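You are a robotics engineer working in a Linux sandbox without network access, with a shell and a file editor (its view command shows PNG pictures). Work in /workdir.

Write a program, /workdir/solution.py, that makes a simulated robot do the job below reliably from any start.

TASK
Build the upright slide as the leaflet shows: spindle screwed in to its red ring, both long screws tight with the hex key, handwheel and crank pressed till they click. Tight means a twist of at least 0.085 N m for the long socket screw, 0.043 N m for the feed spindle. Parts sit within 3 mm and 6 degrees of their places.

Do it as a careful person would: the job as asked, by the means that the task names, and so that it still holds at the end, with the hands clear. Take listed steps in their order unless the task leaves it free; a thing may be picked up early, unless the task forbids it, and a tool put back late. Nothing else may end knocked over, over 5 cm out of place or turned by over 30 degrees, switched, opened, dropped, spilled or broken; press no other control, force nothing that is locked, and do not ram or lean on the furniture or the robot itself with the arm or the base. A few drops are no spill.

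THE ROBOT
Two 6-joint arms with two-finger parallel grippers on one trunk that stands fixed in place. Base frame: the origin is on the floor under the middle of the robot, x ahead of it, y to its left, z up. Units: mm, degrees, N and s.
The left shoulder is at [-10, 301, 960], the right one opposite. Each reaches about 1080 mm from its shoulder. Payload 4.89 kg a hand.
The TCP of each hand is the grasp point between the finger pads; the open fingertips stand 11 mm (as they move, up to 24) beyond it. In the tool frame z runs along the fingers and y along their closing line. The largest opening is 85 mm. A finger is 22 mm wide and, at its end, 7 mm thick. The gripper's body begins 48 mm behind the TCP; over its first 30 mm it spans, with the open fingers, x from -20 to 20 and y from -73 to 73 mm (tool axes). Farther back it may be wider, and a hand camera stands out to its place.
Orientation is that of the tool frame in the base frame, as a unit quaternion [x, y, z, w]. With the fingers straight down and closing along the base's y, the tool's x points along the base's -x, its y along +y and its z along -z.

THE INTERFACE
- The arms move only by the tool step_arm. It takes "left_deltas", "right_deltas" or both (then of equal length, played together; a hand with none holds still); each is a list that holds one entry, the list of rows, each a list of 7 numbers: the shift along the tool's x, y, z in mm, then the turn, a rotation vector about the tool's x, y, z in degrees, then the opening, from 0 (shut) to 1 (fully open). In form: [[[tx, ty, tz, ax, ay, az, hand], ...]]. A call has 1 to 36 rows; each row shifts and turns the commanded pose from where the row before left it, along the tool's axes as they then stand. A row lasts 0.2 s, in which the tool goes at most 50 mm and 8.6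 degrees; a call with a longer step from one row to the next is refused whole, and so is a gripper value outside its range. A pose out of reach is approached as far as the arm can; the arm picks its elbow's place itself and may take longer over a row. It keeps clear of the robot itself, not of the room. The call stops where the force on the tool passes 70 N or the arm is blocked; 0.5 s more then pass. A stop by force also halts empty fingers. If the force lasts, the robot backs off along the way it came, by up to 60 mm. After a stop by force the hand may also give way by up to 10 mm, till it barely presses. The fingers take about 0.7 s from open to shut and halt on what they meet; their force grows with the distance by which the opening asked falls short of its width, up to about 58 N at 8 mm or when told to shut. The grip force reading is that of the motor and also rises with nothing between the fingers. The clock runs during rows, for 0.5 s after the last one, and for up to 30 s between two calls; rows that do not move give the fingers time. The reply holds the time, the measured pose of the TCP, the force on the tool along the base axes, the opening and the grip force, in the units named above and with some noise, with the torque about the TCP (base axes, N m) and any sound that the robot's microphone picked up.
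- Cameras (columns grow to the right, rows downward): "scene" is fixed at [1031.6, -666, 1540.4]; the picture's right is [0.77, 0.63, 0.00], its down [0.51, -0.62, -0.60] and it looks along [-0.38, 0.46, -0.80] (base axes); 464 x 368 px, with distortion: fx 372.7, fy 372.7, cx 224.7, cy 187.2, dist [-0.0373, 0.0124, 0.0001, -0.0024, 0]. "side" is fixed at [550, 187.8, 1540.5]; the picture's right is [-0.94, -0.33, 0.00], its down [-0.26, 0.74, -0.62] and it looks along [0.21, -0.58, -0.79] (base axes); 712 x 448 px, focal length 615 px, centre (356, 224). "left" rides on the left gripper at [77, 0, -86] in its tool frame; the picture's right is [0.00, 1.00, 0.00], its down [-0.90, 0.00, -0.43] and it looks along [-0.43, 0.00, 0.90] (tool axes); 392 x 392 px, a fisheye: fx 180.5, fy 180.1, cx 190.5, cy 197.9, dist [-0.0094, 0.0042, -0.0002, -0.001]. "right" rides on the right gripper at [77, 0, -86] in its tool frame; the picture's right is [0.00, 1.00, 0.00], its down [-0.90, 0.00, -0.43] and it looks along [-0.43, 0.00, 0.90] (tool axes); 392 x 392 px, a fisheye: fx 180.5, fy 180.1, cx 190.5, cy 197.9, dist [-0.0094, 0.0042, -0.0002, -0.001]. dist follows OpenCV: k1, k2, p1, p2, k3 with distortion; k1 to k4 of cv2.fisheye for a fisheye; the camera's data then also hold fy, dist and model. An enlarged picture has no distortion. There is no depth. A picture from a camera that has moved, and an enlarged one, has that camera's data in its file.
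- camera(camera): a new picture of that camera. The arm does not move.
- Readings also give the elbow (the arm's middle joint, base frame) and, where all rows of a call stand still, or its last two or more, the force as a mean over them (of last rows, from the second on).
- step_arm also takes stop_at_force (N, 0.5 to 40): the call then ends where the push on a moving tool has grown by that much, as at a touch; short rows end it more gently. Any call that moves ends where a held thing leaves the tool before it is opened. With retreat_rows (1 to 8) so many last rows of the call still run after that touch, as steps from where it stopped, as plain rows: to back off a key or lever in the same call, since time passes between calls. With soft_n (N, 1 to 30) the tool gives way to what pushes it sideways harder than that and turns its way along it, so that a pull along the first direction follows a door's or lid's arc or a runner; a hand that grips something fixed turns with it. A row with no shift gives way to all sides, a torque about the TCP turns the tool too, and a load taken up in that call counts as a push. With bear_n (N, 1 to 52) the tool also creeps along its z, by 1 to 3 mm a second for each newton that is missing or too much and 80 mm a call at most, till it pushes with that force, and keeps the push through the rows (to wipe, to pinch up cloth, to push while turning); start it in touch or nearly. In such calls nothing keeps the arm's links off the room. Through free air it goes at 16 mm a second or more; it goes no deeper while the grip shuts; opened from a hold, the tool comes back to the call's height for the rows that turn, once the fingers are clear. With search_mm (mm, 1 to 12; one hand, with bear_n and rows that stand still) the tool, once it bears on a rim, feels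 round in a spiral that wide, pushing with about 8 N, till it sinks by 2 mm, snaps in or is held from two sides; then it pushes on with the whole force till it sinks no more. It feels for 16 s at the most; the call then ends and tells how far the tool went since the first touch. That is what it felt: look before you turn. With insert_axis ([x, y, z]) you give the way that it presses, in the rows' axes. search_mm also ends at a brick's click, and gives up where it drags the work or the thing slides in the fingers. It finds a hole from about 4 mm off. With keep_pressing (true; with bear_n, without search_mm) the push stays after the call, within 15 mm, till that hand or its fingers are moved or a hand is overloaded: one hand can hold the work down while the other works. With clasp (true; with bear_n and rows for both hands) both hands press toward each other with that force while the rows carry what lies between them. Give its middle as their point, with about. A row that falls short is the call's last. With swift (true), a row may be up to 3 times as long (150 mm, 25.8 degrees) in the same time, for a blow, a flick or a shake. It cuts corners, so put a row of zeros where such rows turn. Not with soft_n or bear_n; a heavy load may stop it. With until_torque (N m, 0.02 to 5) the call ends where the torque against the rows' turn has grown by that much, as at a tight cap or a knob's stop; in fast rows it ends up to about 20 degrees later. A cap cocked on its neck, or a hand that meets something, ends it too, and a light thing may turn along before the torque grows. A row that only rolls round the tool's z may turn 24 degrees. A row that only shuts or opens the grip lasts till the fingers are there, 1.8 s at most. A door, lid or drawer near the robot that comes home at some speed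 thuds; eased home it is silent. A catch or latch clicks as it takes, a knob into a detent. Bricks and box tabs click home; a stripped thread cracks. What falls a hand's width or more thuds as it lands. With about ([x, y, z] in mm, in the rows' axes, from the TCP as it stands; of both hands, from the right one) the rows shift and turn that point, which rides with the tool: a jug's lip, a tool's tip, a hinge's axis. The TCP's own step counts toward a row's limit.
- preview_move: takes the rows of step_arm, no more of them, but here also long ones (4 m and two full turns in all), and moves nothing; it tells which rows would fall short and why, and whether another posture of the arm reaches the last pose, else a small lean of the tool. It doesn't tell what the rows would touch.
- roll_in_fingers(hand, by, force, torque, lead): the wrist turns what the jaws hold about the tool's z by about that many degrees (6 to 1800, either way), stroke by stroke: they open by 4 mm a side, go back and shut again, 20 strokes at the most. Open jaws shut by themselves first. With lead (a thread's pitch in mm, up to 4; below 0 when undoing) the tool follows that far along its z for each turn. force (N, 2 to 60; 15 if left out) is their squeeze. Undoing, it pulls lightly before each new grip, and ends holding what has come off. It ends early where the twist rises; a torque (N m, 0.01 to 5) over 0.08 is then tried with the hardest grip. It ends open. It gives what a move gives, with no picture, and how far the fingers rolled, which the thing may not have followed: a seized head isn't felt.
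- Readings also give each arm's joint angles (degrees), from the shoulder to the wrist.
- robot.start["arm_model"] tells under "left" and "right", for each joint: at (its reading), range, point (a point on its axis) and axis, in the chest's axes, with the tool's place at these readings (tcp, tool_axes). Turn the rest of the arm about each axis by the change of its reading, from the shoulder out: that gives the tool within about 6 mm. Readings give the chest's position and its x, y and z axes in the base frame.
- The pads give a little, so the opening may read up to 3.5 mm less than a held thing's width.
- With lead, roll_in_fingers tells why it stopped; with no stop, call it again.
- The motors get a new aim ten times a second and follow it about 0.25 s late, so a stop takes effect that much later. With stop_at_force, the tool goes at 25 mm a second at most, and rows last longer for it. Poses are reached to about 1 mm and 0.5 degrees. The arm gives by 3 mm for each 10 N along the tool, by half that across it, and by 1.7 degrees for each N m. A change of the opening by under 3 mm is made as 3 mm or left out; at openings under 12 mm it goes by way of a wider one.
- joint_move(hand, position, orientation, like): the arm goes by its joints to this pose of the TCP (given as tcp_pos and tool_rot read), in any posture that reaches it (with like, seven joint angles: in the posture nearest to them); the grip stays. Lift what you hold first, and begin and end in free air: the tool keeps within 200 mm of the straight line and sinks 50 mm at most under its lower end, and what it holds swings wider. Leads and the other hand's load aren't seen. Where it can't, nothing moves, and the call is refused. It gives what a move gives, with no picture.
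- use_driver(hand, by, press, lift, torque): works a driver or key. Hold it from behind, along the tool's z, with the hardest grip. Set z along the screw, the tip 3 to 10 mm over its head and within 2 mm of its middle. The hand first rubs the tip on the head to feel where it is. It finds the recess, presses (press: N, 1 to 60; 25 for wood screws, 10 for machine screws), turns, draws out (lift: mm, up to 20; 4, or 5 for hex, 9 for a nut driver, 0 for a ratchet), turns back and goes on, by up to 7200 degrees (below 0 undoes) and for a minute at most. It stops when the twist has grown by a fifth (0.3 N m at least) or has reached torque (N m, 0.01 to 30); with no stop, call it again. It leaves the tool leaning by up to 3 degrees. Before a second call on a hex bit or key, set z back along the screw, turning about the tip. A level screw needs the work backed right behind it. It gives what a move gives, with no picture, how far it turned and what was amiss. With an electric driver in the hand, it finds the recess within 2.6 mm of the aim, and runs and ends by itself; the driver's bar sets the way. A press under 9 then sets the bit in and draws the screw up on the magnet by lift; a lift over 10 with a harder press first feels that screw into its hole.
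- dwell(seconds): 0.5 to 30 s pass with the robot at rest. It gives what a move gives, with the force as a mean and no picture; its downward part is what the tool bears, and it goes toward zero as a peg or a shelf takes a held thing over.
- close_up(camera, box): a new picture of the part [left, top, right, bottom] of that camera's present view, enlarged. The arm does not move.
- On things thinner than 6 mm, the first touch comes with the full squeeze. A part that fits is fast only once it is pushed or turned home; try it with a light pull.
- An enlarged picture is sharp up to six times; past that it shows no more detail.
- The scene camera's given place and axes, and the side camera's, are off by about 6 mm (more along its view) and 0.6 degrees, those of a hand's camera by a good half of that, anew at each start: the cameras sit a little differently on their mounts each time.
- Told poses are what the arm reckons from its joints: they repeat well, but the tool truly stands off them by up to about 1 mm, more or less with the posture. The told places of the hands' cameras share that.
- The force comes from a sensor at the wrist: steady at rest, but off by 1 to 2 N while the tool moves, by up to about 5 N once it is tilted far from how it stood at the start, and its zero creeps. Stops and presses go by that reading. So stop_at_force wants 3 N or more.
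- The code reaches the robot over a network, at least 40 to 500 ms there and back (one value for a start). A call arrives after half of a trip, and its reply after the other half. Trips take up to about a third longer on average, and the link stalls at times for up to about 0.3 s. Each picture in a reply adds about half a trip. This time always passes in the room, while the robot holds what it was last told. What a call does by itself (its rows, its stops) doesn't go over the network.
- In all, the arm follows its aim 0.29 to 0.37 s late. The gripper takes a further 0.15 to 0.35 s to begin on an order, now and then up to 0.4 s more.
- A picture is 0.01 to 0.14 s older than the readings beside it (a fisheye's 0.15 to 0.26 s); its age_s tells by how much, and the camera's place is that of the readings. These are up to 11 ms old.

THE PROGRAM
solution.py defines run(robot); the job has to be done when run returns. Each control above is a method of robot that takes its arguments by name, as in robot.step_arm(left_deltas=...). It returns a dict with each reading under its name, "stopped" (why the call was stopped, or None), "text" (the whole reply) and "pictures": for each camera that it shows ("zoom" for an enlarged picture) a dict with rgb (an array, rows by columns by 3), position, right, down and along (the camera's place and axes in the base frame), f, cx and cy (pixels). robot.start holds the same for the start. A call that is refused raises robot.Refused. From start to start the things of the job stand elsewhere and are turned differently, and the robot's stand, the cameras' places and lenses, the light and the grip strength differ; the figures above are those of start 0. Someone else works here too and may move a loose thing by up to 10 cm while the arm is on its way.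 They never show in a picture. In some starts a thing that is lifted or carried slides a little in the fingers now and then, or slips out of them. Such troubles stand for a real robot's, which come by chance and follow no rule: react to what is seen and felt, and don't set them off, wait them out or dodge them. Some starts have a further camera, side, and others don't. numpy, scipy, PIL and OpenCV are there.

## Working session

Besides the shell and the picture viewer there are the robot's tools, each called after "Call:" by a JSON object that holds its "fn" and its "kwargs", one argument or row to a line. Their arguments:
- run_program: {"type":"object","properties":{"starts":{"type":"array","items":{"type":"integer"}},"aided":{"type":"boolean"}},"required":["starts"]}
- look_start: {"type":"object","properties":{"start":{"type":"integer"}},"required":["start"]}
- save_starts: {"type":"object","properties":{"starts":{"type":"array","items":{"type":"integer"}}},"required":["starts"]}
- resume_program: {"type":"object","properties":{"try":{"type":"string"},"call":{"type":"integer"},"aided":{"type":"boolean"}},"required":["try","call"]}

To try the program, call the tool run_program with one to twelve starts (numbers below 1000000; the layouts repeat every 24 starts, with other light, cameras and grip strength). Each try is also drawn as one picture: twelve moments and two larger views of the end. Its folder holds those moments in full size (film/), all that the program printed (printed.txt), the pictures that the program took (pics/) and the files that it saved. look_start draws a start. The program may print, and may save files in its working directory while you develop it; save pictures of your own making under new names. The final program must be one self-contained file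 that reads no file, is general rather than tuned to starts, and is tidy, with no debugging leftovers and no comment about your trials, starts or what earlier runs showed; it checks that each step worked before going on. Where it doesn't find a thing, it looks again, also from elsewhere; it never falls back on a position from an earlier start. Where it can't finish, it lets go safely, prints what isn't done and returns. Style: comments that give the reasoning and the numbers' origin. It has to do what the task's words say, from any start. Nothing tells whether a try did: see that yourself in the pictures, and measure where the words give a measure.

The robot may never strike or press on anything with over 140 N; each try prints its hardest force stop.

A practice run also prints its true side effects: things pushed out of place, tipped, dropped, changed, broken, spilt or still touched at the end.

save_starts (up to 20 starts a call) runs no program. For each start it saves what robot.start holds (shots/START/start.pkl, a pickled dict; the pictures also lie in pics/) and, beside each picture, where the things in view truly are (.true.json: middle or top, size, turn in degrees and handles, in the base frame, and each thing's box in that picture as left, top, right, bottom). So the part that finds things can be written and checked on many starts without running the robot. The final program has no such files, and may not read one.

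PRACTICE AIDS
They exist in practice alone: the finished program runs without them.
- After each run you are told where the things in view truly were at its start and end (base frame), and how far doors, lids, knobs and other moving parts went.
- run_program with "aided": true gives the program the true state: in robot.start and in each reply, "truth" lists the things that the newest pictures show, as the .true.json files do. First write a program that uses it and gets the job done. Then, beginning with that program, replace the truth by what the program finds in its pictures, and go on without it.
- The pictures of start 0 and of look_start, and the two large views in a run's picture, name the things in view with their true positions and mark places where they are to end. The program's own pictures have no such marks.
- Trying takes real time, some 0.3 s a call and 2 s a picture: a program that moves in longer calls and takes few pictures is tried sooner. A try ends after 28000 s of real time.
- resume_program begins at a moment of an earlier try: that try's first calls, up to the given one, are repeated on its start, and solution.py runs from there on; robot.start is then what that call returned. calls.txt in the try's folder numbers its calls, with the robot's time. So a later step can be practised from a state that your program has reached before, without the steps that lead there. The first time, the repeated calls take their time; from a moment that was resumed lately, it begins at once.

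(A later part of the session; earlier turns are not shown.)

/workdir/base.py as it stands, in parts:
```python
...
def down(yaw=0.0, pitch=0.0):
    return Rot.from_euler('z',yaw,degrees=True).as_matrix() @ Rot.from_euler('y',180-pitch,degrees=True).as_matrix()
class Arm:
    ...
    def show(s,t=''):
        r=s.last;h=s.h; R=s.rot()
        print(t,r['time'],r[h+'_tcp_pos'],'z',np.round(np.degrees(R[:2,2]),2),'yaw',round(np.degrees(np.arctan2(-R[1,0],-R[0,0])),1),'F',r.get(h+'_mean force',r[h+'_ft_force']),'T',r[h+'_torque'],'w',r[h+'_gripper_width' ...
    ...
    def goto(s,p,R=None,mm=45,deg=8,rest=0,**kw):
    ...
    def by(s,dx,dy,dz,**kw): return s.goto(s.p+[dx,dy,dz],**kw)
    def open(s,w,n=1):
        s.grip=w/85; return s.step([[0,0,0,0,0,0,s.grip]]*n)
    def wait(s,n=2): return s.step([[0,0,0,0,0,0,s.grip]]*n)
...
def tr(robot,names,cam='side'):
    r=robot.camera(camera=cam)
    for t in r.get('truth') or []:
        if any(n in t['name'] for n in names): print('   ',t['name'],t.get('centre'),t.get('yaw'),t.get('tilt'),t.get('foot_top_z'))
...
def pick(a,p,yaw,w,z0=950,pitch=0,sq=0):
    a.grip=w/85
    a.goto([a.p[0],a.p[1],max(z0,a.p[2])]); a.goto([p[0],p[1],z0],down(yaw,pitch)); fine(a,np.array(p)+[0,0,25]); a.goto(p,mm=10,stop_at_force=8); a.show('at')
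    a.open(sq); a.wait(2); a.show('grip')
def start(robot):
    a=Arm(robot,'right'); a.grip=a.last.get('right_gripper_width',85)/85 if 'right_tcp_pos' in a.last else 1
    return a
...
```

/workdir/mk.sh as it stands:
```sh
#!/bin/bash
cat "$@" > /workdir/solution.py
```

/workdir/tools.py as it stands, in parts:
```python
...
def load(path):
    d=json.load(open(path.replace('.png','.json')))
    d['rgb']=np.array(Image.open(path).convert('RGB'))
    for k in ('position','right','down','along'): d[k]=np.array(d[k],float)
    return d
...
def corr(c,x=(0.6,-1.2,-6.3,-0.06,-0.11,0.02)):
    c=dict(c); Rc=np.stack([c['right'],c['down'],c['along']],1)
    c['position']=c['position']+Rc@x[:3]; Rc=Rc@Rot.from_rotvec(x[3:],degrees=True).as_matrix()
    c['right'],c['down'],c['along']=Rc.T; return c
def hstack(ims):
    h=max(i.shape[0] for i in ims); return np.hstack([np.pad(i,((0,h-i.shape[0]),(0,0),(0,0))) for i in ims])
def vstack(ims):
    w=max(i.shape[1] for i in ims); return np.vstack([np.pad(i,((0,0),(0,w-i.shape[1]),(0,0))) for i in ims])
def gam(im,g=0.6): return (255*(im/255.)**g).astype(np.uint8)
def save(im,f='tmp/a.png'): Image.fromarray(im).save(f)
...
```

View /workdir/tmp/a.png

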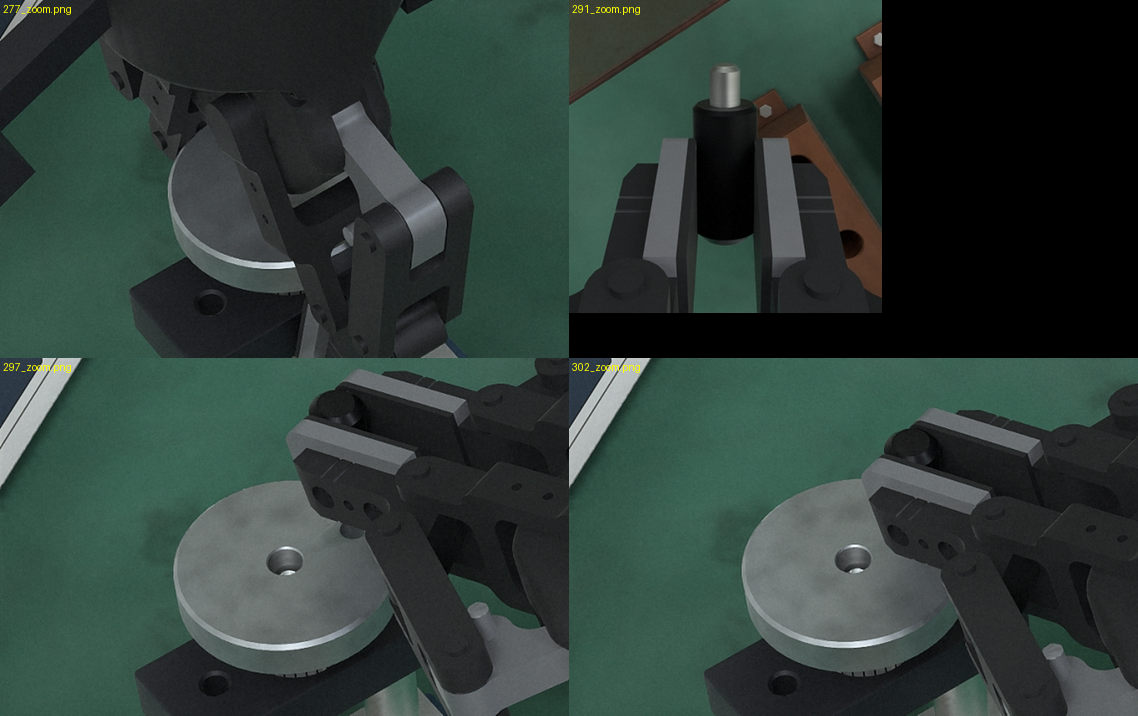

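```bash
cd /workdir && cat > t1.py <<'EOF'
import time
def run(robot):
    t0=time.time(); print('begin',time.strftime('%X'))
    a=Arm(robot,'right'); b=Arm(robot,'left')
    if abs(a.p[0]-522.8)<0.2 and abs(a.p[1]+485.3)<0.2:
        pick(a,[836,-300,755],58,85,z0=900)
        a.by(0,0,40,mm=10,rest=3); a.show('lifted'); tr(robot,['foot'])
        a.goto([790,-420,a.p[2]],down(0),mm=20); a.by(0,0,-45,mm=4,stop_at_force=8); a.show('down'); a.open(85); a.wait(3); a.by(0,0,100)
    else:
        for k in range(10): a.by(0,0,50,mm=5); a.by(0,0,-50,mm=5)
    print('end',time.strftime('%X'),a.last['time'])
EOF
./mk.sh base.py t1.py; python3 -c "
import pickle,numpy as np
s=pickle.load(open('shots/0/start.pkl','rb')); print(s.keys())
for h in ('right','left'):
  m=s['arm_model'][h]
  for k,v in (m.items() if isinstance(m,dict) else enumerate(m)):
    if isinstance(v,list) and isinstance(v[0],dict):
      for j in v: print(h,j)
    else: print(h,k,v)
for i in range(24):
  s=pickle.load(open(f'shots/{i}/start.pkl','rb')); print(i,s['left_tcp_pos'],s['right_tcp_pos'],s['right_tool_rot'],list(s['pictures']))
"
```

```text
dict_keys(['stopped', 'text', 'time', 'left_tcp_pos', 'left_tool_rot', 'left_ft_force', 'left_torque', 'left_gripper_width', 'left_grasp_force', 'left_joint angles', 'left_elbow', 'right_tcp_pos', 'right_tool_rot', 'right_ft_force', 'right_torque', 'right_gripper_width', 'right_grasp_force', 'right_joint angles', 'right_elbow', 'chest position', 'chest axes', 'pictures', 'arm_model'])
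right at [-24.73, -4.36, 0.0, 108.12, 103.6, 89.93, -24.72]
right range [[-170.0, 170.0], [-95.0, 112.0], [0.0, 0.0], [2.0, 164.0], [-66.0, 273.0], [-170.0, 170.0], [-175.0, 175.0]]
right point [[60.0, -420.0, 0.0], [117.7, -294.7, 0.0], [117.7, -294.7, 0.0], [33.6, -400.1, 423.8], [379.4, -559.4, 330.5], [432.6, -444.1, 330.5], [523.2, -485.7, 230.2]]
right axis [[0.0, 0.0, 1.0], [0.4184, 0.9083, 0.0], [0.0, 0.0, 0.0], [0.4184, 0.9083, 0.0], [-0.4184, -0.9083, 0.0], [-0.9083, 0.4184, 0.003], [-0.0022, 0.0023, -1.0]]
right slides [False, False, False, False, False, False, False]
right tcp [522.9, -485.4, 88.2]
right tool_axes [[-1.0, 0.0001, 0.0022], [0.0001, 1.0, 0.0023], [-0.0022, 0.0023, -1.0]]
left at [30.33, 24.03, 0.0, 77.4, 101.42, 89.91, 30.32]
left range [[-170.0, 170.0], [-95.0, 112.0], [0.0, 0.0], [2.0, 164.0], [-66.0, 273.0], [-170.0, 170.0], [-175.0, 175.0]]
left point [[60.0, 420.0, 0.0], [-9.7, 300.9, 0.0], [-9.7, 300.9, 0.0], [205.9, 326.5, 388.2], [537.5, 132.5, 310.5], [473.4, 22.9, 310.5], [559.6, -27.7, 210.5]]
left axis [[0.0, 0.0, -1.0], [0.505, 0.8631, 0.0], [0.0, 0.0, 0.0], [0.505, 0.8631, 0.0], [-0.505, -0.8631, 0.0], [0.8631, -0.505, -0.0001], [0.0009, 0.0013, 1.0]]
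left slides [False, False, False, False, False, False, False]
left tcp [559.5, -27.9, 68.4]
left tool_axes [[-1.0, 0.0001, 0.0009], [0.0001, 1.0, -0.0013], [-0.0009, -0.0013, -1.0]]
0 [559.5, -27.8, 1028.2] [522.8, -485.3, 1048.3] [0.0, 1.0, 0.001, -0.001] ['scene', 'right', 'left', 'side']
1 [550.8, 104.0, 1006.3] [547.4, -349.6, 1020.8] [0.0, 1.0, 0.0, 0.0] ['scene', 'right', 'left', 'side']
2 [558.4, 49.4, 1083.2] [531.1, -404.8, 1077.9] [0.0, 1.0, -0.001, 0.0] ['scene', 'right', 'left', 'side']
3 [560.5, 8.7, 1031.3] [458.2, -381.6, 1030.1] [0.0, 1.0, 0.0, 0.001] ['scene', 'right', 'left', 'side']
4 [555.2, 75.5, 1051.4] [541.2, -424.2, 987.8] [0.0, 1.0, 0.0, 0.0] ['scene', 'right', 'left', 'side']
5 [544.0, 135.6, 1048.0] [545.2, -382.8, 1056.3] [0.0, 1.0, -0.001, 0.0] ['scene', 'right', 'left', 'side']
6 [553.2, 89.8, 1079.7] [414.4, -378.2, 1045.6] [0.0, 1.0, 0.0, 0.001] ['scene', 'right', 'left', 'side']
7 [551.9, 99.4, 1036.8] [501.2, -438.6, 1035.4] [-0.001, 1.0, 0.0, 0.0] ['scene', 'right', 'left', 'side']
8 [560.1, 22.7, 1064.9] [493.5, -414.8, 1086.4] [0.0, 1.0, -0.001, 0.0] ['scene', 'right', 'left', 'side']
9 [559.1, 38.2, 1072.5] [492.8, -360.5, 1047.5] [0.0, 1.0, 0.0, 0.001] ['scene', 'right', 'left', 'side']
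10 [409.8, 516.7, 1037.5] [554.4, 81.0, 986.2] [0.001, 1.0, 0.0, -0.001] ['scene', 'right', 'left', 'side']
11 [548.3, 115.7, 1065.8] [512.5, -335.3, 1036.6] [0.0, 1.0, 0.0, 0.0] ['scene', 'right', 'left', 'side']
12 [548.1, 118.9, 1036.4] [579.7, -341.9, 1033.5] [0.001, 1.0, 0.001, 0.0] ['scene', 'right', 'left', 'side']
13 [560.0, 25.1, 1052.4] [485.6, -441.8, 1024.7] [0.0, 1.0, 0.0, 0.001] ['scene', 'right', 'left', 'side']
14 [652.8, 69.4, 1005.5] [391.1, -402.1, 990.8] [-0.001, 1.0, -0.001, -0.001] ['scene', 'right', 'left', 'side']
15 [558.5, 48.0, 1066.2] [491.8, -411.0, 1044.4] [0.0, 1.0, -0.001, 0.0] ['scene', 'right', 'left', 'side']
16 [644.6, 54.5, 1011.3] [541.0, -528.1, 998.0] [0.0, 1.0, 0.0, 0.0] ['scene', 'right', 'left', 'side']
17 [545.5, 128.7, 1017.5] [566.7, -342.5, 1007.0] [0.0, 1.0, 0.0, 0.0] ['scene', 'right', 'left', 'side']
18 [605.3, 127.9, 1081.3] [422.4, -368.2, 1054.9] [0.002, 1.0, 0.002, 0.0] ['scene', 'right', 'left', 'side']
19 [551.4, 99.2, 1022.3] [434.6, -354.1, 1015.3] [0.0, 1.0, 0.0, 0.0] ['scene', 'right', 'left', 'side']
20 [464.7, 576.5, 1028.0] [466.0, 86.1, 1061.5] [0.0, 1.0, 0.0, 0.0] ['scene', 'right', 'left', 'side']
21 [559.0, -37.4, 1032.6] [438.3, -567.6, 1080.9] [0.0, 1.0, -0.002, 0.001] ['scene', 'right', 'left', 'side']
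22 [544.4, 132.8, 1031.8] [536.6, -313.1, 1071.5] [0.0, 1.0, 0.0, 0.001] ['scene', 'right', 'left', 'side']
23 [644.9, 46.8, 1014.9] [416.4, -375.7, 1008.2] [0.0, 1.0, 0.0, 0.001] ['scene', 'right', 'left', 'side']
```

Call:
{"fn": "run_program", "kwargs": {
  "starts": [0,1,2,3],
  "aided": true
}}

```text
start 0: the program ran to its end; ended at 22 s after 13 calls; force stops 0; side effects: none; picture: runs/020_start0/film.png
truly, at the start (base frame, mm): slide foot middle [836.0, -300.0, 751.0], turned 58.0 degrees; guide column middle [685.0, -190.0, 794.0], turned -90.0 degrees; red buffer ring middle [665.0, -272.0, 744.0], turned 32.0 degrees; guide column middle [730.0, -190.0, 794.0], turned -90.0 degrees; red buffer ring middle [836.0, -531.0, 744.0], turned -68.0 degrees; slide table middle [633.0, -77.0, 761.0], turned -90.0 degrees; thrust ring middle [671.0, -317.0, 743.0], turned 68.0 degrees; head plate middle [703.0, -364.0, 748.0], turned -175.0 degrees; graduated collar middle [652.0, -508.0, 746.0], turned -6.0 degrees; long socket screw middle [684.0, -122.0, 806.0], turned -90.0 degrees; long socket screw middle [720.0, -122.0, 806.0], turned -90.0 degrees; feed spindle middle [775.0, -190.0, 786.0], turned -90.0 degrees; slide handwheel middle [710.0, -440.0, 748.0], turned 87.0 degrees; crank handle middle [613.0, -183.0, 746.0], turned 57.0 degrees; stepped shaft middle [680.0, -10.0, 774.0], turned -90.0 degrees; short shaft middle [715.0, -10.0, 767.0], turned -90.0 degrees
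truly, at the end (base frame, mm): slide foot middle [792.0, -422.0, 758.0], turned 1.0 degrees; guide column middle [685.0, -190.0, 794.0], turned -90.0 degrees; red buffer ring middle [665.0, -272.0, 744.0], turned 32.0 degrees; guide column middle [730.0, -190.0, 794.0], turned -90.0 degrees; red buffer ring middle [836.0, -531.0, 744.0], turned -68.0 degrees; slide table middle [633.0, -77.0, 761.0], turned -90.0 degrees; thrust ring middle [671.0, -317.0, 743.0], turned 68.0 degrees; head plate middle [703.0, -364.0, 748.0], turned -175.0 degrees; graduated collar middle [652.0, -508.0, 746.0], turned -6.0 degrees; long socket screw middle [684.0, -122.0, 806.0], turned -90.0 degrees; long socket screw middle [720.0, -122.0, 806.0], turned -90.0 degrees; feed spindle middle [775.0, -190.0, 786.0], turned -90.0 degrees; slide handwheel middle [711.0, -441.0, 750.0], turned 86.0 degrees; crank handle middle [613.0, -183.0, 746.0], turned 57.0 degrees; stepped shaft middle [680.0, -10.0, 774.0], turned -90.0 degrees; blue hex key middle [776.0, -122.0, 797.0], turned -90.0 degrees
begin 18:36:47
at 7.3 [836.4, -299.9, 754.6] z [-0.16  0.05] yaw 57.7 F [0.4, 0.1, 0.5] T [-0.03, 0.05, 0.01] w 85.3 0.0 
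grip 10.6 [835.9, -299.6, 754.7] z [-0.26 -0.01] yaw 57.6 F [-1.67, 2.94, 1.57] T [-0.08, 0.38, -0.17] w 76.0 57.8 
lifted 12.7 [836.5, -300.1, 794.8] z [ 0.01 -0.26] yaw 57.7 F [0.72, 0.07, -12.09] T [-0.01, 0.1, -0.01] w 76.0 57.3 
    slide foot [836.0, -301.0, 791.0] 58.0 0 [780.0, 802.0]
down 17.8 [790.2, -419.8, 770.4] z [-0.11  0.  ] yaw -0.1 F [1.1, 0.3, -9.4] T [-0.03, 0.27, -0.03] w 76.0 57.7 stopped in row 9 (righ
end 18:37:07 21.8

start 1: the program ran to its end; ended at 57 s after 20 calls; force stops 0; side effects: none; picture: runs/020_start1/film.png
truly, at the start (base frame, mm): slide foot middle [874.0, -286.0, 751.0], turned 123.0 degrees; guide column middle [735.0, -90.0, 794.0], turned -90.0 degrees; red buffer ring middle [807.0, -153.0, 744.0], turned -26.0 degrees; guide column middle [780.0, -90.0, 794.0], turned -90.0 degrees; red buffer ring middle [670.0, -341.0, 744.0], turned -8.0 degrees; slide table middle [680.0, -104.0, 761.0], turned 87.0 degrees; thrust ring middle [673.0, -8.0, 743.0], turned 109.0 degrees; head plate middle [745.0, -310.0, 748.0], turned -180.0 degrees; graduated collar middle [926.0, -404.0, 746.0], turned 179.0 degrees; long socket screw middle [734.0, -22.0, 806.0], turned -90.0 degrees; long socket screw middle [770.0, -22.0, 806.0], turned -90.0 degrees; feed spindle middle [825.0, -90.0, 786.0], turned -90.0 degrees; slide handwheel middle [766.0, -417.0, 748.0], turned 80.0 degrees; crank handle middle [724.0, -195.0, 746.0], turned 115.0 degrees; stepped shaft middle [730.0, 90.0, 774.0], turned -90.0 degrees; short shaft middle [765.0, 90.0, 767.0], turned -90.0 degrees
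truly, at the end (base frame, mm): slide foot middle [874.0, -286.0, 751.0], turned 123.0 degrees; guide column middle [735.0, -90.0, 794.0], turned -90.0 degrees; red buffer ring middle [807.0, -153.0, 744.0], turned -26.0 degrees; guide column middle [780.0, -90.0, 794.0], turned -90.0 degrees; red buffer ring middle [670.0, -341.0, 744.0], turned -8.0 degrees; slide table middle [680.0, -104.0, 761.0], turned 87.0 degrees; thrust ring middle [673.0, -8.0, 743.0], turned 109.0 degrees; head plate middle [745.0, -310.0, 748.0], turned -180.0 degrees; graduated collar middle [926.0, -404.0, 746.0], turned 179.0 degrees; long socket screw middle [734.0, -22.0, 806.0], turned -90.0 degrees; long socket screw middle [770.0, -22.0, 806.0], turned -90.0 degrees; feed spindle middle [825.0, -90.0, 786.0], turned -90.0 degrees; slide handwheel middle [766.0, -417.0, 748.0], turned 80.0 degrees; crank handle middle [724.0, -195.0, 746.0], turned 115.0 degrees; stepped shaft middle [730.0, 90.0, 774.0], turned -90.0 degrees; short shaft middle [765.0, 90.0, 767.0], turned -90.0 degrees
begin 18:36:47
end 18:37:19 57.0

start 2: the program ran to its end; ended at 60 s after 20 calls; force stops 0; side effects: none; picture: runs/020_start2/film.png
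truly, at the start (base frame, mm): slide foot middle [798.0, -270.0, 751.0], turned -83.0 degrees; guide column middle [735.0, -140.0, 794.0], turned -90.0 degrees; red buffer ring middle [710.0, -214.0, 744.0], turned 98.0 degrees; guide column middle [780.0, -140.0, 794.0], turned -90.0 degrees; red buffer ring middle [713.0, -21.0, 744.0], turned 145.0 degrees; slide table middle [769.0, -398.0, 761.0], turned 8.0 degrees; thrust ring middle [998.0, -238.0, 743.0], turned 171.0 degrees; head plate middle [793.0, -503.0, 748.0], turned 45.0 degrees; graduated collar middle [936.0, -263.0, 746.0], turned -53.0 degrees; long socket screw middle [734.0, -72.0, 806.0], turned -90.0 degrees; long socket screw middle [770.0, -72.0, 806.0], turned -90.0 degrees; feed spindle middle [825.0, -140.0, 786.0], turned -90.0 degrees; slide handwheel middle [917.0, -397.0, 748.0], turned 75.0 degrees; crank handle middle [711.0, -266.0, 746.0], turned 143.0 degrees; stepped shaft middle [730.0, 40.0, 774.0], turned -90.0 degrees; short shaft middle [765.0, 40.0, 767.0], turned -90.0 degrees
truly, at the end (base frame, mm): slide foot middle [798.0, -270.0, 751.0], turned -83.0 degrees; guide column middle [735.0, -140.0, 794.0], turned -90.0 degrees; red buffer ring middle [710.0, -214.0, 744.0], turned 98.0 degrees; guide column middle [780.0, -140.0, 794.0], turned -90.0 degrees; red buffer ring middle [713.0, -21.0, 744.0], turned 145.0 degrees; slide table middle [769.0, -398.0, 761.0], turned 8.0 degrees; thrust ring middle [998.0, -238.0, 743.0], turned 171.0 degrees; head plate middle [793.0, -503.0, 748.0], turned 45.0 degrees; graduated collar middle [936.0, -263.0, 746.0], turned -53.0 degrees; long socket screw middle [734.0, -72.0, 806.0], turned -90.0 degrees; long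 socket screw middle [770.0, -72.0, 806.0], turned -90.0 degrees; feed spindle middle [825.0, -140.0, 786.0], turned -90.0 degrees; slide handwheel middle [917.0, -397.0, 748.0], turned 75.0 degrees; crank handle middle [711.0, -266.0, 746.0], turned 143.0 degrees; stepped shaft middle [730.0, 40.0, 774.0], turned -90.0 degrees; short shaft middle [765.0, 40.0, 767.0], turned -90.0 degrees
begin 18:36:47
end 18:37:20 59.5

start 3: the program ran to its end; ended at 55 s after 20 calls; force stops 0; side effects: none; picture: runs/020_start3/film.png
truly, at the start (base frame, mm): slide foot middle [830.0, -309.0, 751.0], turned 88.0 degrees; guide column middle [685.0, -140.0, 794.0], turned -90.0 degrees; red buffer ring middle [748.0, -464.0, 744.0], turned -135.0 degrees; guide column middle [730.0, -140.0, 794.0], turned -90.0 degrees; red buffer ring middle [912.0, -231.0, 744.0], turned -168.0 degrees; slide table middle [711.0, -263.0, 761.0], turned -43.0 degrees; thrust ring middle [927.0, -345.0, 743.0], turned 96.0 degrees; head plate middle [758.0, -521.0, 748.0], turned -169.0 degrees; graduated collar middle [628.0, -136.0, 746.0], turned 157.0 degrees; long socket screw middle [684.0, -72.0, 806.0], turned -90.0 degrees; long socket screw middle [720.0, -72.0, 806.0], turned -90.0 degrees; feed spindle middle [775.0, -140.0, 786.0], turned -90.0 degrees; slide handwheel middle [900.0, -436.0, 748.0], turned 97.0 degrees; crank handle middle [825.0, -153.0, 746.0], turned 149.0 degrees; stepped shaft middle [680.0, 40.0, 774.0], turned -90.0 degrees; blue hex key middle [776.0, -72.0, 797.0], turned -90.0 degrees
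truly, at the end (base frame, mm): slide foot middle [830.0, -309.0, 751.0], turned 88.0 degrees; guide column middle [685.0, -140.0, 794.0], turned -90.0 degrees; red buffer ring middle [748.0, -464.0, 744.0], turned -135.0 degrees; guide column middle [730.0, -140.0, 794.0], turned -90.0 degrees; red buffer ring middle [912.0, -231.0, 744.0], turned -168.0 degrees; slide table middle [711.0, -263.0, 761.0], turned -43.0 degrees; thrust ring middle [927.0, -345.0, 743.0], turned 96.0 degrees; head plate middle [758.0, -521.0, 748.0], turned -169.0 degrees; graduated collar middle [628.0, -136.0, 746.0], turned 157.0 degrees; long socket screw middle [684.0, -72.0, 806.0], turned -90.0 degrees; long socket screw middle [720.0, -72.0, 806.0], turned -90.0 degrees; feed spindle middle [775.0, -140.0, 786.0], turned -90.0 degrees; slide handwheel middle [900.0, -436.0, 748.0], turned 97.0 degrees; crank handle middle [825.0, -153.0, 746.0], turned 149.0 degrees; stepped shaft middle [680.0, 40.0, 774.0], turned -90.0 degrees; blue hex key middle [776.0, -72.0, 797.0], turned -90.0 degrees
begin 18:36:47
end 18:37:17 55.3
```

```bash
cd /workdir; ls -la --time-style=full-iso runs/02*/printed.txt
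```

```text
-rw-r--r-- 1 agent agent 569 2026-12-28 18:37:07.094598719 +0000 runs/020_start0/printed.txt
-rw-r--r-- 1 agent agent  33 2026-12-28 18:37:19.264331194 +0000 runs/020_start1/printed.txt
-rw-r--r-- 1 agent agent  33 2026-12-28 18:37:20.828536571 +0000 runs/020_start2/printed.txt
-rw-r--r-- 1 agent agent  33 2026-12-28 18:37:17.644235791 +0000 runs/020_start3/printed.txt
```

```bash
cd /workdir && cat > p1_shapes.py <<'EOF'
"""Builds the upright slide of the leaflet with one arm and its hand camera.

The program finds the bench by its bolted racks, calibrates the hand camera on the columns
that stand there and surveys the loose parts.  Each part is then measured from straight above,
picked up, measured again in the fingers, and lowered onto its freshly measured seat until it
is felt to rest at the right height.

Units are mm, degrees and N.  Poses are 4x4 matrices, in the base frame unless said otherwise.
"""
import itertools
from collections import namedtuple

import cv2
import numpy as np
from scipy import ndimage
from scipy.optimize import least_squares
from scipy.spatial.transform import Rotation


class Setback(Exception):
    """A step did not work out; it may be tried again."""


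class Dropped(Setback):
    """The part has left the fingers."""


# ------------------------------------------------------------------------------------ poses

X, Y, Z = np.eye(3)


def shift(vector):
    pose = np.eye(4)
    pose[:3, 3] = vector
    return pose


def turn(axis, degrees, pivot=(0, 0, 0)):
    pose = np.eye(4)
    pose[:3, :3] = cv2.Rodrigues(np.radians(degrees) * np.asarray(axis, float))[0]
    pose[:3, 3] = pivot - pose[:3, :3] @ pivot
    return pose


def upright(position, yaw=0.0):
    return shift(position) @ turn(Z, yaw)


def tool_pose(position, yaw, lean=0.0):
    """Fingers down and closing across `yaw`; a lean tips them toward that direction."""
    return upright(position, yaw) @ turn(Y, 180 - lean)


def moved_to(pose, position):
    return shift(position - pose[:3, 3]) @ pose


def carry(pose, points):
    return np.asarray(points, float) @ pose[:3, :3].T + pose[:3, 3]


def inverse(pose):
    return np.linalg.inv(pose)


def length(vectors):
    return np.linalg.norm(vectors, axis=-1)


def heading(vector):
    return np.degrees(np.arctan2(vector[1], vector[0]))


def wrapped(degrees):
    return (degrees + 180) % 360 - 180


def rotation_between(start, end):
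    """The rotation vector from one pose to another, in the first one's axes."""
    return Rotation.from_matrix(start[:3, :3].T @ end[:3, :3]).as_rotvec(degrees=True)


# ----------------------------------------------------------------------------------- shapes

class Shape:
    """Boxes and turned bodies, for distances, and their edges, for matching with pictures."""

    def __init__(self):
        self.middles, self.halves, self.is_round = [], [], []
        self.circles, self.lines, self.barrels = [], [], []

    def solid(self, xs, ys, zs, is_round=False):
        low, high = np.array([xs, ys, zs], float).T
        self.middles.append((low + high) / 2)
        self.halves.append(abs(high - low) / 2)
        self.is_round.append(is_round)
        return self

    def box(self, xs, ys, zs, chamfer=0.0):
        """A block with its edges; the chamfer runs round its top."""
        def outline(inset, z):
            return [np.array([xs[i] + inset * (1 - 2 * i), ys[j] + inset * (1 - 2 * j), z])
                    for i, j in ((0, 0), (1, 0), (1, 1), (0, 1))]
        loops = [outline(0, zs[0]), outline(0, zs[1] - chamfer)]
        self.lines += zip(*loops)
        for loop in loops + [outline(chamfer, zs[1])] * (chamfer > 0):
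            self.lines += zip(loop, loop[1:] + loop[:1])
        return self.solid(xs, ys, zs)

    def turned(self, *profile):
        """A body of revolution about z from its (radius, height) profile, bottom to top."""
        self.circles += [(np.array([0.0, 0.0, z]), radius) for radius, z in profile]
        for (r0, z0), (r1, z1) in zip(profile, profile[1:]):
            radius = min(r0, r1)
            if z1 > z0:
                self.solid((-radius, radius), (-radius, radius), (z0, z1), is_round=True)
                self.barrels += [(radius, z0, z1)] * (r0 == r1)
        return self

    def holes(self, xs, z, *radii):
        """The mouths of holes along the x axis: each has a circle for its bore and its chamfer."""
        self.circles += [(np.array([x, 0.0, z]), radius) for x in xs for radius in radii]
        return self

    def distance(self, points):
        """The signed distance of points, given in the shape's frame, from its surface."""
        halves, is_round = np.array(self.halves), np.array(self.is_round)
        offset = abs(points[..., None, :] - np.array(self.middles))
        beyond = offset - halves
        radial = np.hypot(offset[..., 0], offset[..., 1]) - halves[:, 0]
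        beyond[..., 0] = np.where(is_round, radial, beyond[..., 0])
        beyond[..., 1] = np.where(is_round, -np.inf, beyond[..., 1])
        return (length(np.maximum(beyond, 0)) + np.minimum(beyond.max(-1), 0)).min(-1)

    def bounds(self):
        middles, halves = np.array(self.middles), np.array(self.halves)
        return (middles - halves).min(0), (middles + halves).max(0)

    def surface(self, spacing):
        """Points spread over the outside of every solid."""
        points = []
        for middle, half, is_round in zip(self.middles, self.halves, self.is_round):
            axes = [np.linspace(-1, 1, int(np.ceil(2 * h / spacing)) + 1) for h in half]
            grid = np.stack(np.meshgrid(*axes), -1).reshape(-1, 3)
            grid = grid[abs(grid).max(1) == 1]
            if is_round:
                grid[:, :2] /= np.maximum(1, length(grid[:, :2]))[:, None]
            points.append(middle + grid * half)
        return np.vstack(points)

    def edges(self, eye, spacing):
        """Points on all edges and on the outlines seen from `eye`, with their tangents."""
        lines, points, tangents = list(self.lines), [], []
        for radius, z0, z1 in self.barrels:
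            if length(eye[:2]) > radius:
                for side in (-1, 1):
                    angle = np.arctan2(eye[1], eye[0]) + side * np.arccos(radius / length(eye[:2]))
                    base = radius * np.array([np.cos(angle), np.sin(angle), 0])
                    lines.append((base + z0 * Z, base + z1 * Z))
        for start, end in lines:
            count = max(1, int(length(end - start) / spacing))
            points.append(start + np.outer((np.arange(count) + 0.5) / count, end - start))
            tangents.append(np.tile((end - start) / length(end - start), (count, 1)))
        for middle, radius in self.circles:
            # Small circles get more than their share of points: they mark where parts mate.
            count = 4 * max(8, int(np.pi * radius / spacing / 2))
            angles = np.arange(count) * 2 * np.pi / count
            outward = np.outer(np.cos(angles), X) + np.outer(np.sin(angles), Y)
            points.append(middle + radius * outward)
            tangents.append(np.cross(Z, outward))
        return np.vstack(points), np.vstack(tangents)


class Thing:
    """A shape at a pose."""

    def __init__(self, shape, pose, name=""):
        self.shape, self.pose, self.name = shape, pose, name

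    @property
    def position(self):
        return self.pose[:3, 3]

    def distance(self, points, within=np.inf):
        """Signed distances; those of `within` and more are not worked out."""
        local = carry(inverse(self.pose), points)
        low, high = self.shape.bounds()
        near = ((local > low - within) & (local < high + within)).all(-1)
        result = np.full(near.shape, float(within))
        if near.any():
            result[near] = self.shape.distance(local[near])
        return result


def in_sight(points, eye, things):
    """Which points are not hidden from the eye by any of the things."""
    rays = eye - points
    # Fine steps near the point catch its own part; later ones are finer than a finger is thick.
    steps = np.concatenate([[0.7, 1.5, 2.5, 4], np.arange(6, min(length(rays).min() - 30, 220), 4)])
    samples = points[:, None] + (rays / length(rays)[:, None])[:, None] * steps[:, None]
    seen = np.ones(len(points), bool)
    for thing in things:
        seen[seen] = (thing.distance(samples[seen], within=1) > -0.1).all(1)
    return seen


# The parts, as measured in enlarged pictures.  Each stands on its origin as it does in the
# finished slide, with x along the line of the columns and the label and the slots toward -y.
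COLUMN_OFFSET = 24.0
CRANK_OFFSET = 19.0
BOTH_COLUMNS = (-COLUMN_OFFSET, COLUMN_OFFSET)
NUT = Shape().turned((9, 36), (9, 41.5), (8.5, 42)).holes([0], 42, 4.5, 5.7)
SHAPES = {
    "foot": Shape().box((-58, 58), (-38, 38), (0, 22), 1).holes(BOTH_COLUMNS, 22, 7.15, 8),
    "column": Shape().turned((6.4, 0), (7, 0.6), (7, 99.4), (6.4, 100)).holes([0], 100, 3.2, 4.1),
    "buffer ring": Shape().turned((12, 0), (12, 7.5), (11.5, 8)).holes([0], 8, 7.3, 8.4),
    "table": Shape().box((-38, 38), (-20, 14), (0, 36)).holes(BOTH_COLUMNS, 36, 7.3)
                    .turned((9, 36), (9, 41.5), (8.5, 42)).holes([0], 42, 4.5, 5.7),
    "spindle": Shape().turned((4.2, 0), (5, 0.8), (5, 37.5), (9, 37.5), (9, 43.5), (5, 43.5),
                              (5, 75.5), (4, 75.5), (4, 84.1), (3.1, 85)),
    "thrust ring": Shape().turned((10, 0), (10, 6.5), (9.5, 7)).holes([0], 7, 5.15, 6.3),
    "head plate": Shape().box((-38, 38), (-16, 16), (0, 16), 0.6).holes([0], 16, 5.2, 6)
                         .holes(BOTH_COLUMNS, 16, 3.3, 4.1),
    "screw": Shape().turned((2.4, 0), (3, 0.6), (3, 118), (4.8, 118), (4.8, 123.5), (4.3, 124))
                    .holes([0], 124, 2.7),
    "key": Shape().turned((2.7, 0), (2.7, 68), (7.5, 68), (7.5, 90))
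                  .box((-34, 34), (-8, 8), (90, 106), 2),
    "collar": Shape().turned((13, 0), (13, 11.6), (12.6, 12)).holes([0], 12, 5.2, 5.6),
    "handwheel": Shape().turned((12, 0), (27, 6), (27, 15), (26, 16)).holes([0], 16, 4, 4.4)
                        .holes([CRANK_OFFSET], 16, 3, 3.5),
    "crank": Shape().turned((2.4, 0), (3, 0.6), (3, 8), (6.5, 8), (6.5, 34), (4.8, 36)),
}
EOF
cat > p2_vision.py <<'EOF'


# ----------------------------------------------------------------------------------- vision

def camera_pose(data):
    pose = np.eye(4)
    pose[:3] = np.array([data["right"], data["down"], data["along"], data["position"]], float).T
    return pose


def project(lens, pose, points):
    """Pixels of points, for a camera with these lens data at this pose."""
    local = carry(inverse(pose), points)
    off_axis = length(local[..., :2]) + 1e-9
    if lens.get("model") == "fisheye":
        radius = np.arctan2(off_axis, local[..., 2])
    else:
        radius = np.minimum(off_axis / np.maximum(local[..., 2], 1e-6), 20)
    k1, k2 = (lens.get("dist") or (0, 0))[:2]
    scale = radius * (1 + k1 * radius ** 2 + k2 * radius ** 4) / off_axis
    focal = np.array([lens["f"], lens.get("fy", lens["f"])])
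    return local[..., :2] * scale[..., None] * focal + [lens["cx"], lens["cy"]]


def sample(image, pixels):
    """The image at an array of pixels; zero outside it."""
    flat = pixels.reshape(-1, 2).astype(np.float32)
    rows = np.resize(flat, (-(-len(flat) // 1024), 1024, 2))  # OpenCV limits a map's sides
    values = cv2.remap(image, rows, None, cv2.INTER_LINEAR)
    return values.reshape(-1, *image.shape[2:])[:len(flat)].reshape(pixels.shape[:-1] + image.shape[2:])


def smooth(image, sigma):
    return cv2.GaussianBlur(image, (0, 0), sigma)


def edge_map(tone, blur):
    """Edge direction as a doubled angle, about 1 long on any clear edge, light or dark.

    Doubling makes an edge count the same whichever side is brighter, as shiny parts need.
    """
    soft = smooth(tone, blur)
    dx, dy = (cv2.Sobel(soft, cv2.CV_32F, *order, scale=1 / 8) for order in ((1, 0), (0, 1)))
    energy = (dx * dx + dy * dy).sum(-1)
    grain = 3 * np.median(energy) + (0.012 / blur) ** 2
    doubled = np.dstack([(dx * dx - dy * dy).sum(-1), 2 * (dx * dy).sum(-1)])
    return doubled / (0.5 * energy + smooth(energy, 1.5 * blur) + grain)[..., None]


class Picture:
    """A picture with its camera's pose and the things that may block the view."""

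    def __init__(self, data, pose=None, tool=None, blockers=()):
        self.lens, self.tool, self.blockers = data, tool, list(blockers)
        self.pose = camera_pose(data) if pose is None else pose
        # On a log scale, black parts show their edges as well as bright ones do.
        self.tone = np.log(np.asarray(data["rgb"], np.float32) + 8)
        self.edge_maps = {}

    @property
    def eye(self):
        return self.pose[:3, 3]

    def project(self, points):
        return project(self.lens, self.pose, points)

    def holds(self, pixels, margin=3):
        return ((pixels > margin) & (pixels < np.array(self.tone.shape[1::-1]) - 1 - margin)).all(-1)

    def edge_strength(self, pixels, normals, blur):
        """How well the picture shows an edge with this normal at each pixel, up to about 1."""
        if blur not in self.edge_maps:
            self.edge_maps[blur] = edge_map(self.tone, blur)
        nx, ny = normals[..., 0], normals[..., 1]
        doubled = sample(self.edge_maps[blur], pixels)
        return doubled[..., 0] * (nx * nx - ny * ny) + doubled[..., 1] * 2 * nx * ny


# One way in which a thing may be off: a shift along the axis or, with a pivot, a turn about it.
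Play = namedtuple("Play", "axis span pivot", defaults=[None])
Match = namedtuple("Match", "pose quality amounts")


def displaced(pose, plays, amounts):
    for play, amount in zip(plays, amounts):
        step = shift(play.axis * amount) if play.pivot is None else turn(play.axis, amount, play.pivot)
        pose = step @ pose
    return pose


def flat_play(middle, reach, yaw=0.0):
    """The plays of a thing that rests on a level face; turns come first, so the pivot holds."""
    return [Play(Z, yaw, np.array(middle))] * (yaw > 0) + [Play(X, reach), Play(Y, reach)]


class Outline:
    """The edges of a shape that a picture should show, and how they move with its plays."""

    def __init__(self, picture, shape, pose, plays, amounts):
        self.picture, self.start, self.plays = picture, pose, plays
        here = displaced(pose, plays, amounts)
        low, high = shape.bounds()
        points, tangents = shape.edges(carry(inverse(here), picture.eye), length(high - low) / 90)
        world = carry(here, points)
        keep = picture.holds(picture.project(world))
        if keep.any():
            keep[keep] = in_sight(world[keep], picture.eye, [Thing(shape, here), *picture.blockers])
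        self.points, self.tangents = points[keep], tangents[keep]

    def at(self, amounts):
        """Pixels, their normals, and the pixels' motion per unit of each play."""
        def pixels(points, change=0):
            return self.picture.project(carry(displaced(self.start, self.plays, amounts + change), points))
        base = pixels(self.points)
        along = pixels(self.points + 0.1 * self.tangents) - base
        normals = along[:, ::-1] * [1, -1] / (length(along)[:, None] + 1e-9)
        motion = [(pixels(self.points, 0.1 * unit) - base) / 0.1 for unit in np.eye(len(amounts))]
        return base, normals, np.stack(motion, -1)


def match(picture, shape, pose, plays):
    """Moves a shape within its plays until its edges lie on the picture's.

    A grid search on blurred edges proposes places, least squares refines each, and the one with
    the greatest share of its edges in the picture wins: that share is the quality.
    """
    spans, nothing = np.array([play.span for play in plays], float), np.zeros(len(plays))
    outline = Outline(picture, shape, pose, plays, nothing)
    if len(outline.points) < 20:
        return Match(pose, 0.0, nothing)
    pixels, normals, motion = outline.at(nothing)
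    reach = spans * np.sqrt((motion ** 2).sum(1).mean(0))
    for blur in (1.5, 2.2, 3.3, 5, 7.5):
        counts = 2 * np.round(reach / (1.3 * blur)).astype(int) + 1
        if counts.prod() < 12000:
            break
    axes = [np.linspace(-span, span, n) if n > 1 else [0.0] for span, n in zip(spans, counts)]
    grid = np.stack(np.meshgrid(*axes, indexing="ij"), -1)
    few = np.random.default_rng(0).permutation(len(pixels))[:160]
    trial = pixels[few] + np.tensordot(grid, motion[few], ([-1], [-1]))
    score = picture.edge_strength(trial, normals[few], blur).mean(-1)
    peaks = score == ndimage.maximum_filter(score, 3)
    results = []
    for amounts in grid[peaks][np.argsort(-score[peaks])[:4]]:
        outline = Outline(picture, shape, pose, plays, amounts)
        if len(outline.points) >= 20:
            results.append(refine(outline, amounts, spans, blur))
    return max(results, key=lambda result: result.quality, default=Match(pose, 0.0, nothing))


def refine(outline, amounts, spans, first_blur):
    """Pulls each edge point toward the nearest strong edge across it, at ever finer blur."""
    picture = outline.picture
    for blur in [blur for blur in (7.5, 5, 3.3, 2.2, 1.5, 1, 1) if blur <= first_blur]:
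        offsets = np.linspace(-2.5, 2.5, 21) * blur
        for _ in range(2):
            pixels, normals, motion = outline.at(amounts)
            across = pixels[:, None] + normals[:, None] * offsets[:, None]
            strength = picture.edge_strength(across, normals[:, None], blur)
            best = (strength * np.exp(-(offsets / blur) ** 2 / 18)).argmax(1)
            miss, height = offsets[best], np.clip(strength.max(1), 0, 1)
            slope, change = np.einsum("ni,nik->nk", normals, motion), np.zeros(len(amounts))
            for _ in range(4):
                weight = height ** 2 / (1 + ((miss - slope @ change) / (0.7 * blur)) ** 2)
                # Errors of the model are shared by its points, so they count as 20 measurements.
                weight *= 20 / len(weight) / blur ** 2
                prior = np.diag((2 / spans) ** 2)
                change = np.linalg.solve(slope.T * weight @ slope + prior,
                                         slope.T * weight @ miss - prior @ amounts)
            amounts = amounts + change
    pixels, normals, _ = outline.at(amounts)
    near = pixels[:, None] + normals[:, None] * np.array([-0.8, 0, 0.8])[:, None]
    quality = np.clip(picture.edge_strength(near, normals[:, None], 1).max(1) / 0.5, 0, 1).mean()
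    return Match(displaced(outline.start, outline.plays, amounts), float(quality), amounts)
EOF
cat > dv.py <<'EOF'
"""offline helpers: exec the parts, overlays"""
import sys, time, os
import tools
from tools import load, corr, hstack, vstack, gam, save, truth, rackframe, glob, json, pickle, Image
for f in ('p1_shapes.py','p2_vision.py','p3_bench.py','p4_hand.py','p5_job.py'):
    if os.path.exists(f): exec(compile(open(f).read(),f,'exec'))
def overlay(pic,shape,pose,scale=1.5,g=0.7,text=None,crop=False):
    o=Outline(pic,shape,pose,[Play(X,1)],np.zeros(1))
    im=cv2.resize(gam(np.asarray(pic.lens['rgb']),g),None,fx=scale,fy=scale,interpolation=cv2.INTER_CUBIC)
    if len(o.points):
        px,n,_=o.at(np.zeros(1)); st=pic.edge_strength(px,n,1)
        q=(px+0.5)*scale-0.5
        for p,s in zip(q,st):
            cv2.circle(im,tuple(np.round(p).astype(int)),0 if scale<2.5 else 1,(255,255,0) if s>0.25 else (255,0,255),-1)
        if crop:
            lo=np.maximum(q.min(0)-25,0).astype(int); hi=(q.max(0)+25).astype(int); im=im[lo[1]:hi[1],lo[0]:hi[0]].copy()
    if text: cv2.putText(im,text,(3,12),0,0.42,(255,255,255))
    return im
def tile(ims,cols): return vstack([hstack(ims[i:i+cols]) for i in range(0,len(ims),cols)])
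EOF
cat > a1.py <<'EOF'
from dv import *
L=lambda n:Picture(corr(load('runs/010_start0/pics/%s_zoom.png'%n)))
B=738.8
cases=[('018','foot',(836,-300,B),58-180),('024','buffer ring',(836,-531,B),0),('028','handwheel',(710,-440,B),87),('033','collar',(652,-508,B),0),('038','head plate',(703,-364,B),5),('043','thrust ring',(671,-317,B),0),('052','table',(636,-77,B),-90),('057','column',(730,-190,B+4),0),('062','spindle',(775,-190,B+4),0),('067','screw',(720,-122,B+4),0),('071','key',(776,-122,B+4),90),('047','crank',None,0)]
ims=[]
for n,k,p,yaw in cases:
    pic=L(n)
    if k=='crank': pose=upright((613,-183,B+6.5),-33)@turn(Y,90)@shift([0,0,-18]); p=(613,-183,B)
    else: pose=upright(p,yaw)
    pose=shift([4,-3,0])@pose
    t=time.time(); m=match(pic,SHAPES[k],pose,flat_play(np.array(p)+[4,-3,0],10,8 if k in('foot','handwheel','head plate','table','key','crank') else 0))
    print(k,np.round(m.amounts,2),round(m.quality,2),round(time.time()-t,2))
    ims.append(cv2.resize(overlay(pic,SHAPES[k],m.pose,3,crop=True),(400,400),interpolation=cv2.INTER_AREA))
save(tile(ims,4))
EOF
python3 a1.py
```

```text
foot [-0.41 -5.49  2.46] 0.99 0.14
buffer ring [-4.39  2.62] 0.95 0.08
handwheel [ 0.08 -4.32  3.  ] 1.0 0.13
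collar [-4.23  3.01] 0.97 0.08
head plate [-0.08 -4.33  2.47] 0.94 0.13
thrust ring [-4.95  2.7 ] 0.98 0.08
table [ 0.43 -4.81  2.9 ] 0.86 0.12
column [-4.42  2.56] 0.87 0.06
spindle [-4.93  2.49] 0.84 0.07
screw [-2.87  2.74] 0.88 0.06
key [ 0.57 -3.21  1.89] 0.7 0.13
crank [-0.16 -5.    3.19] 0.76 0.14
```

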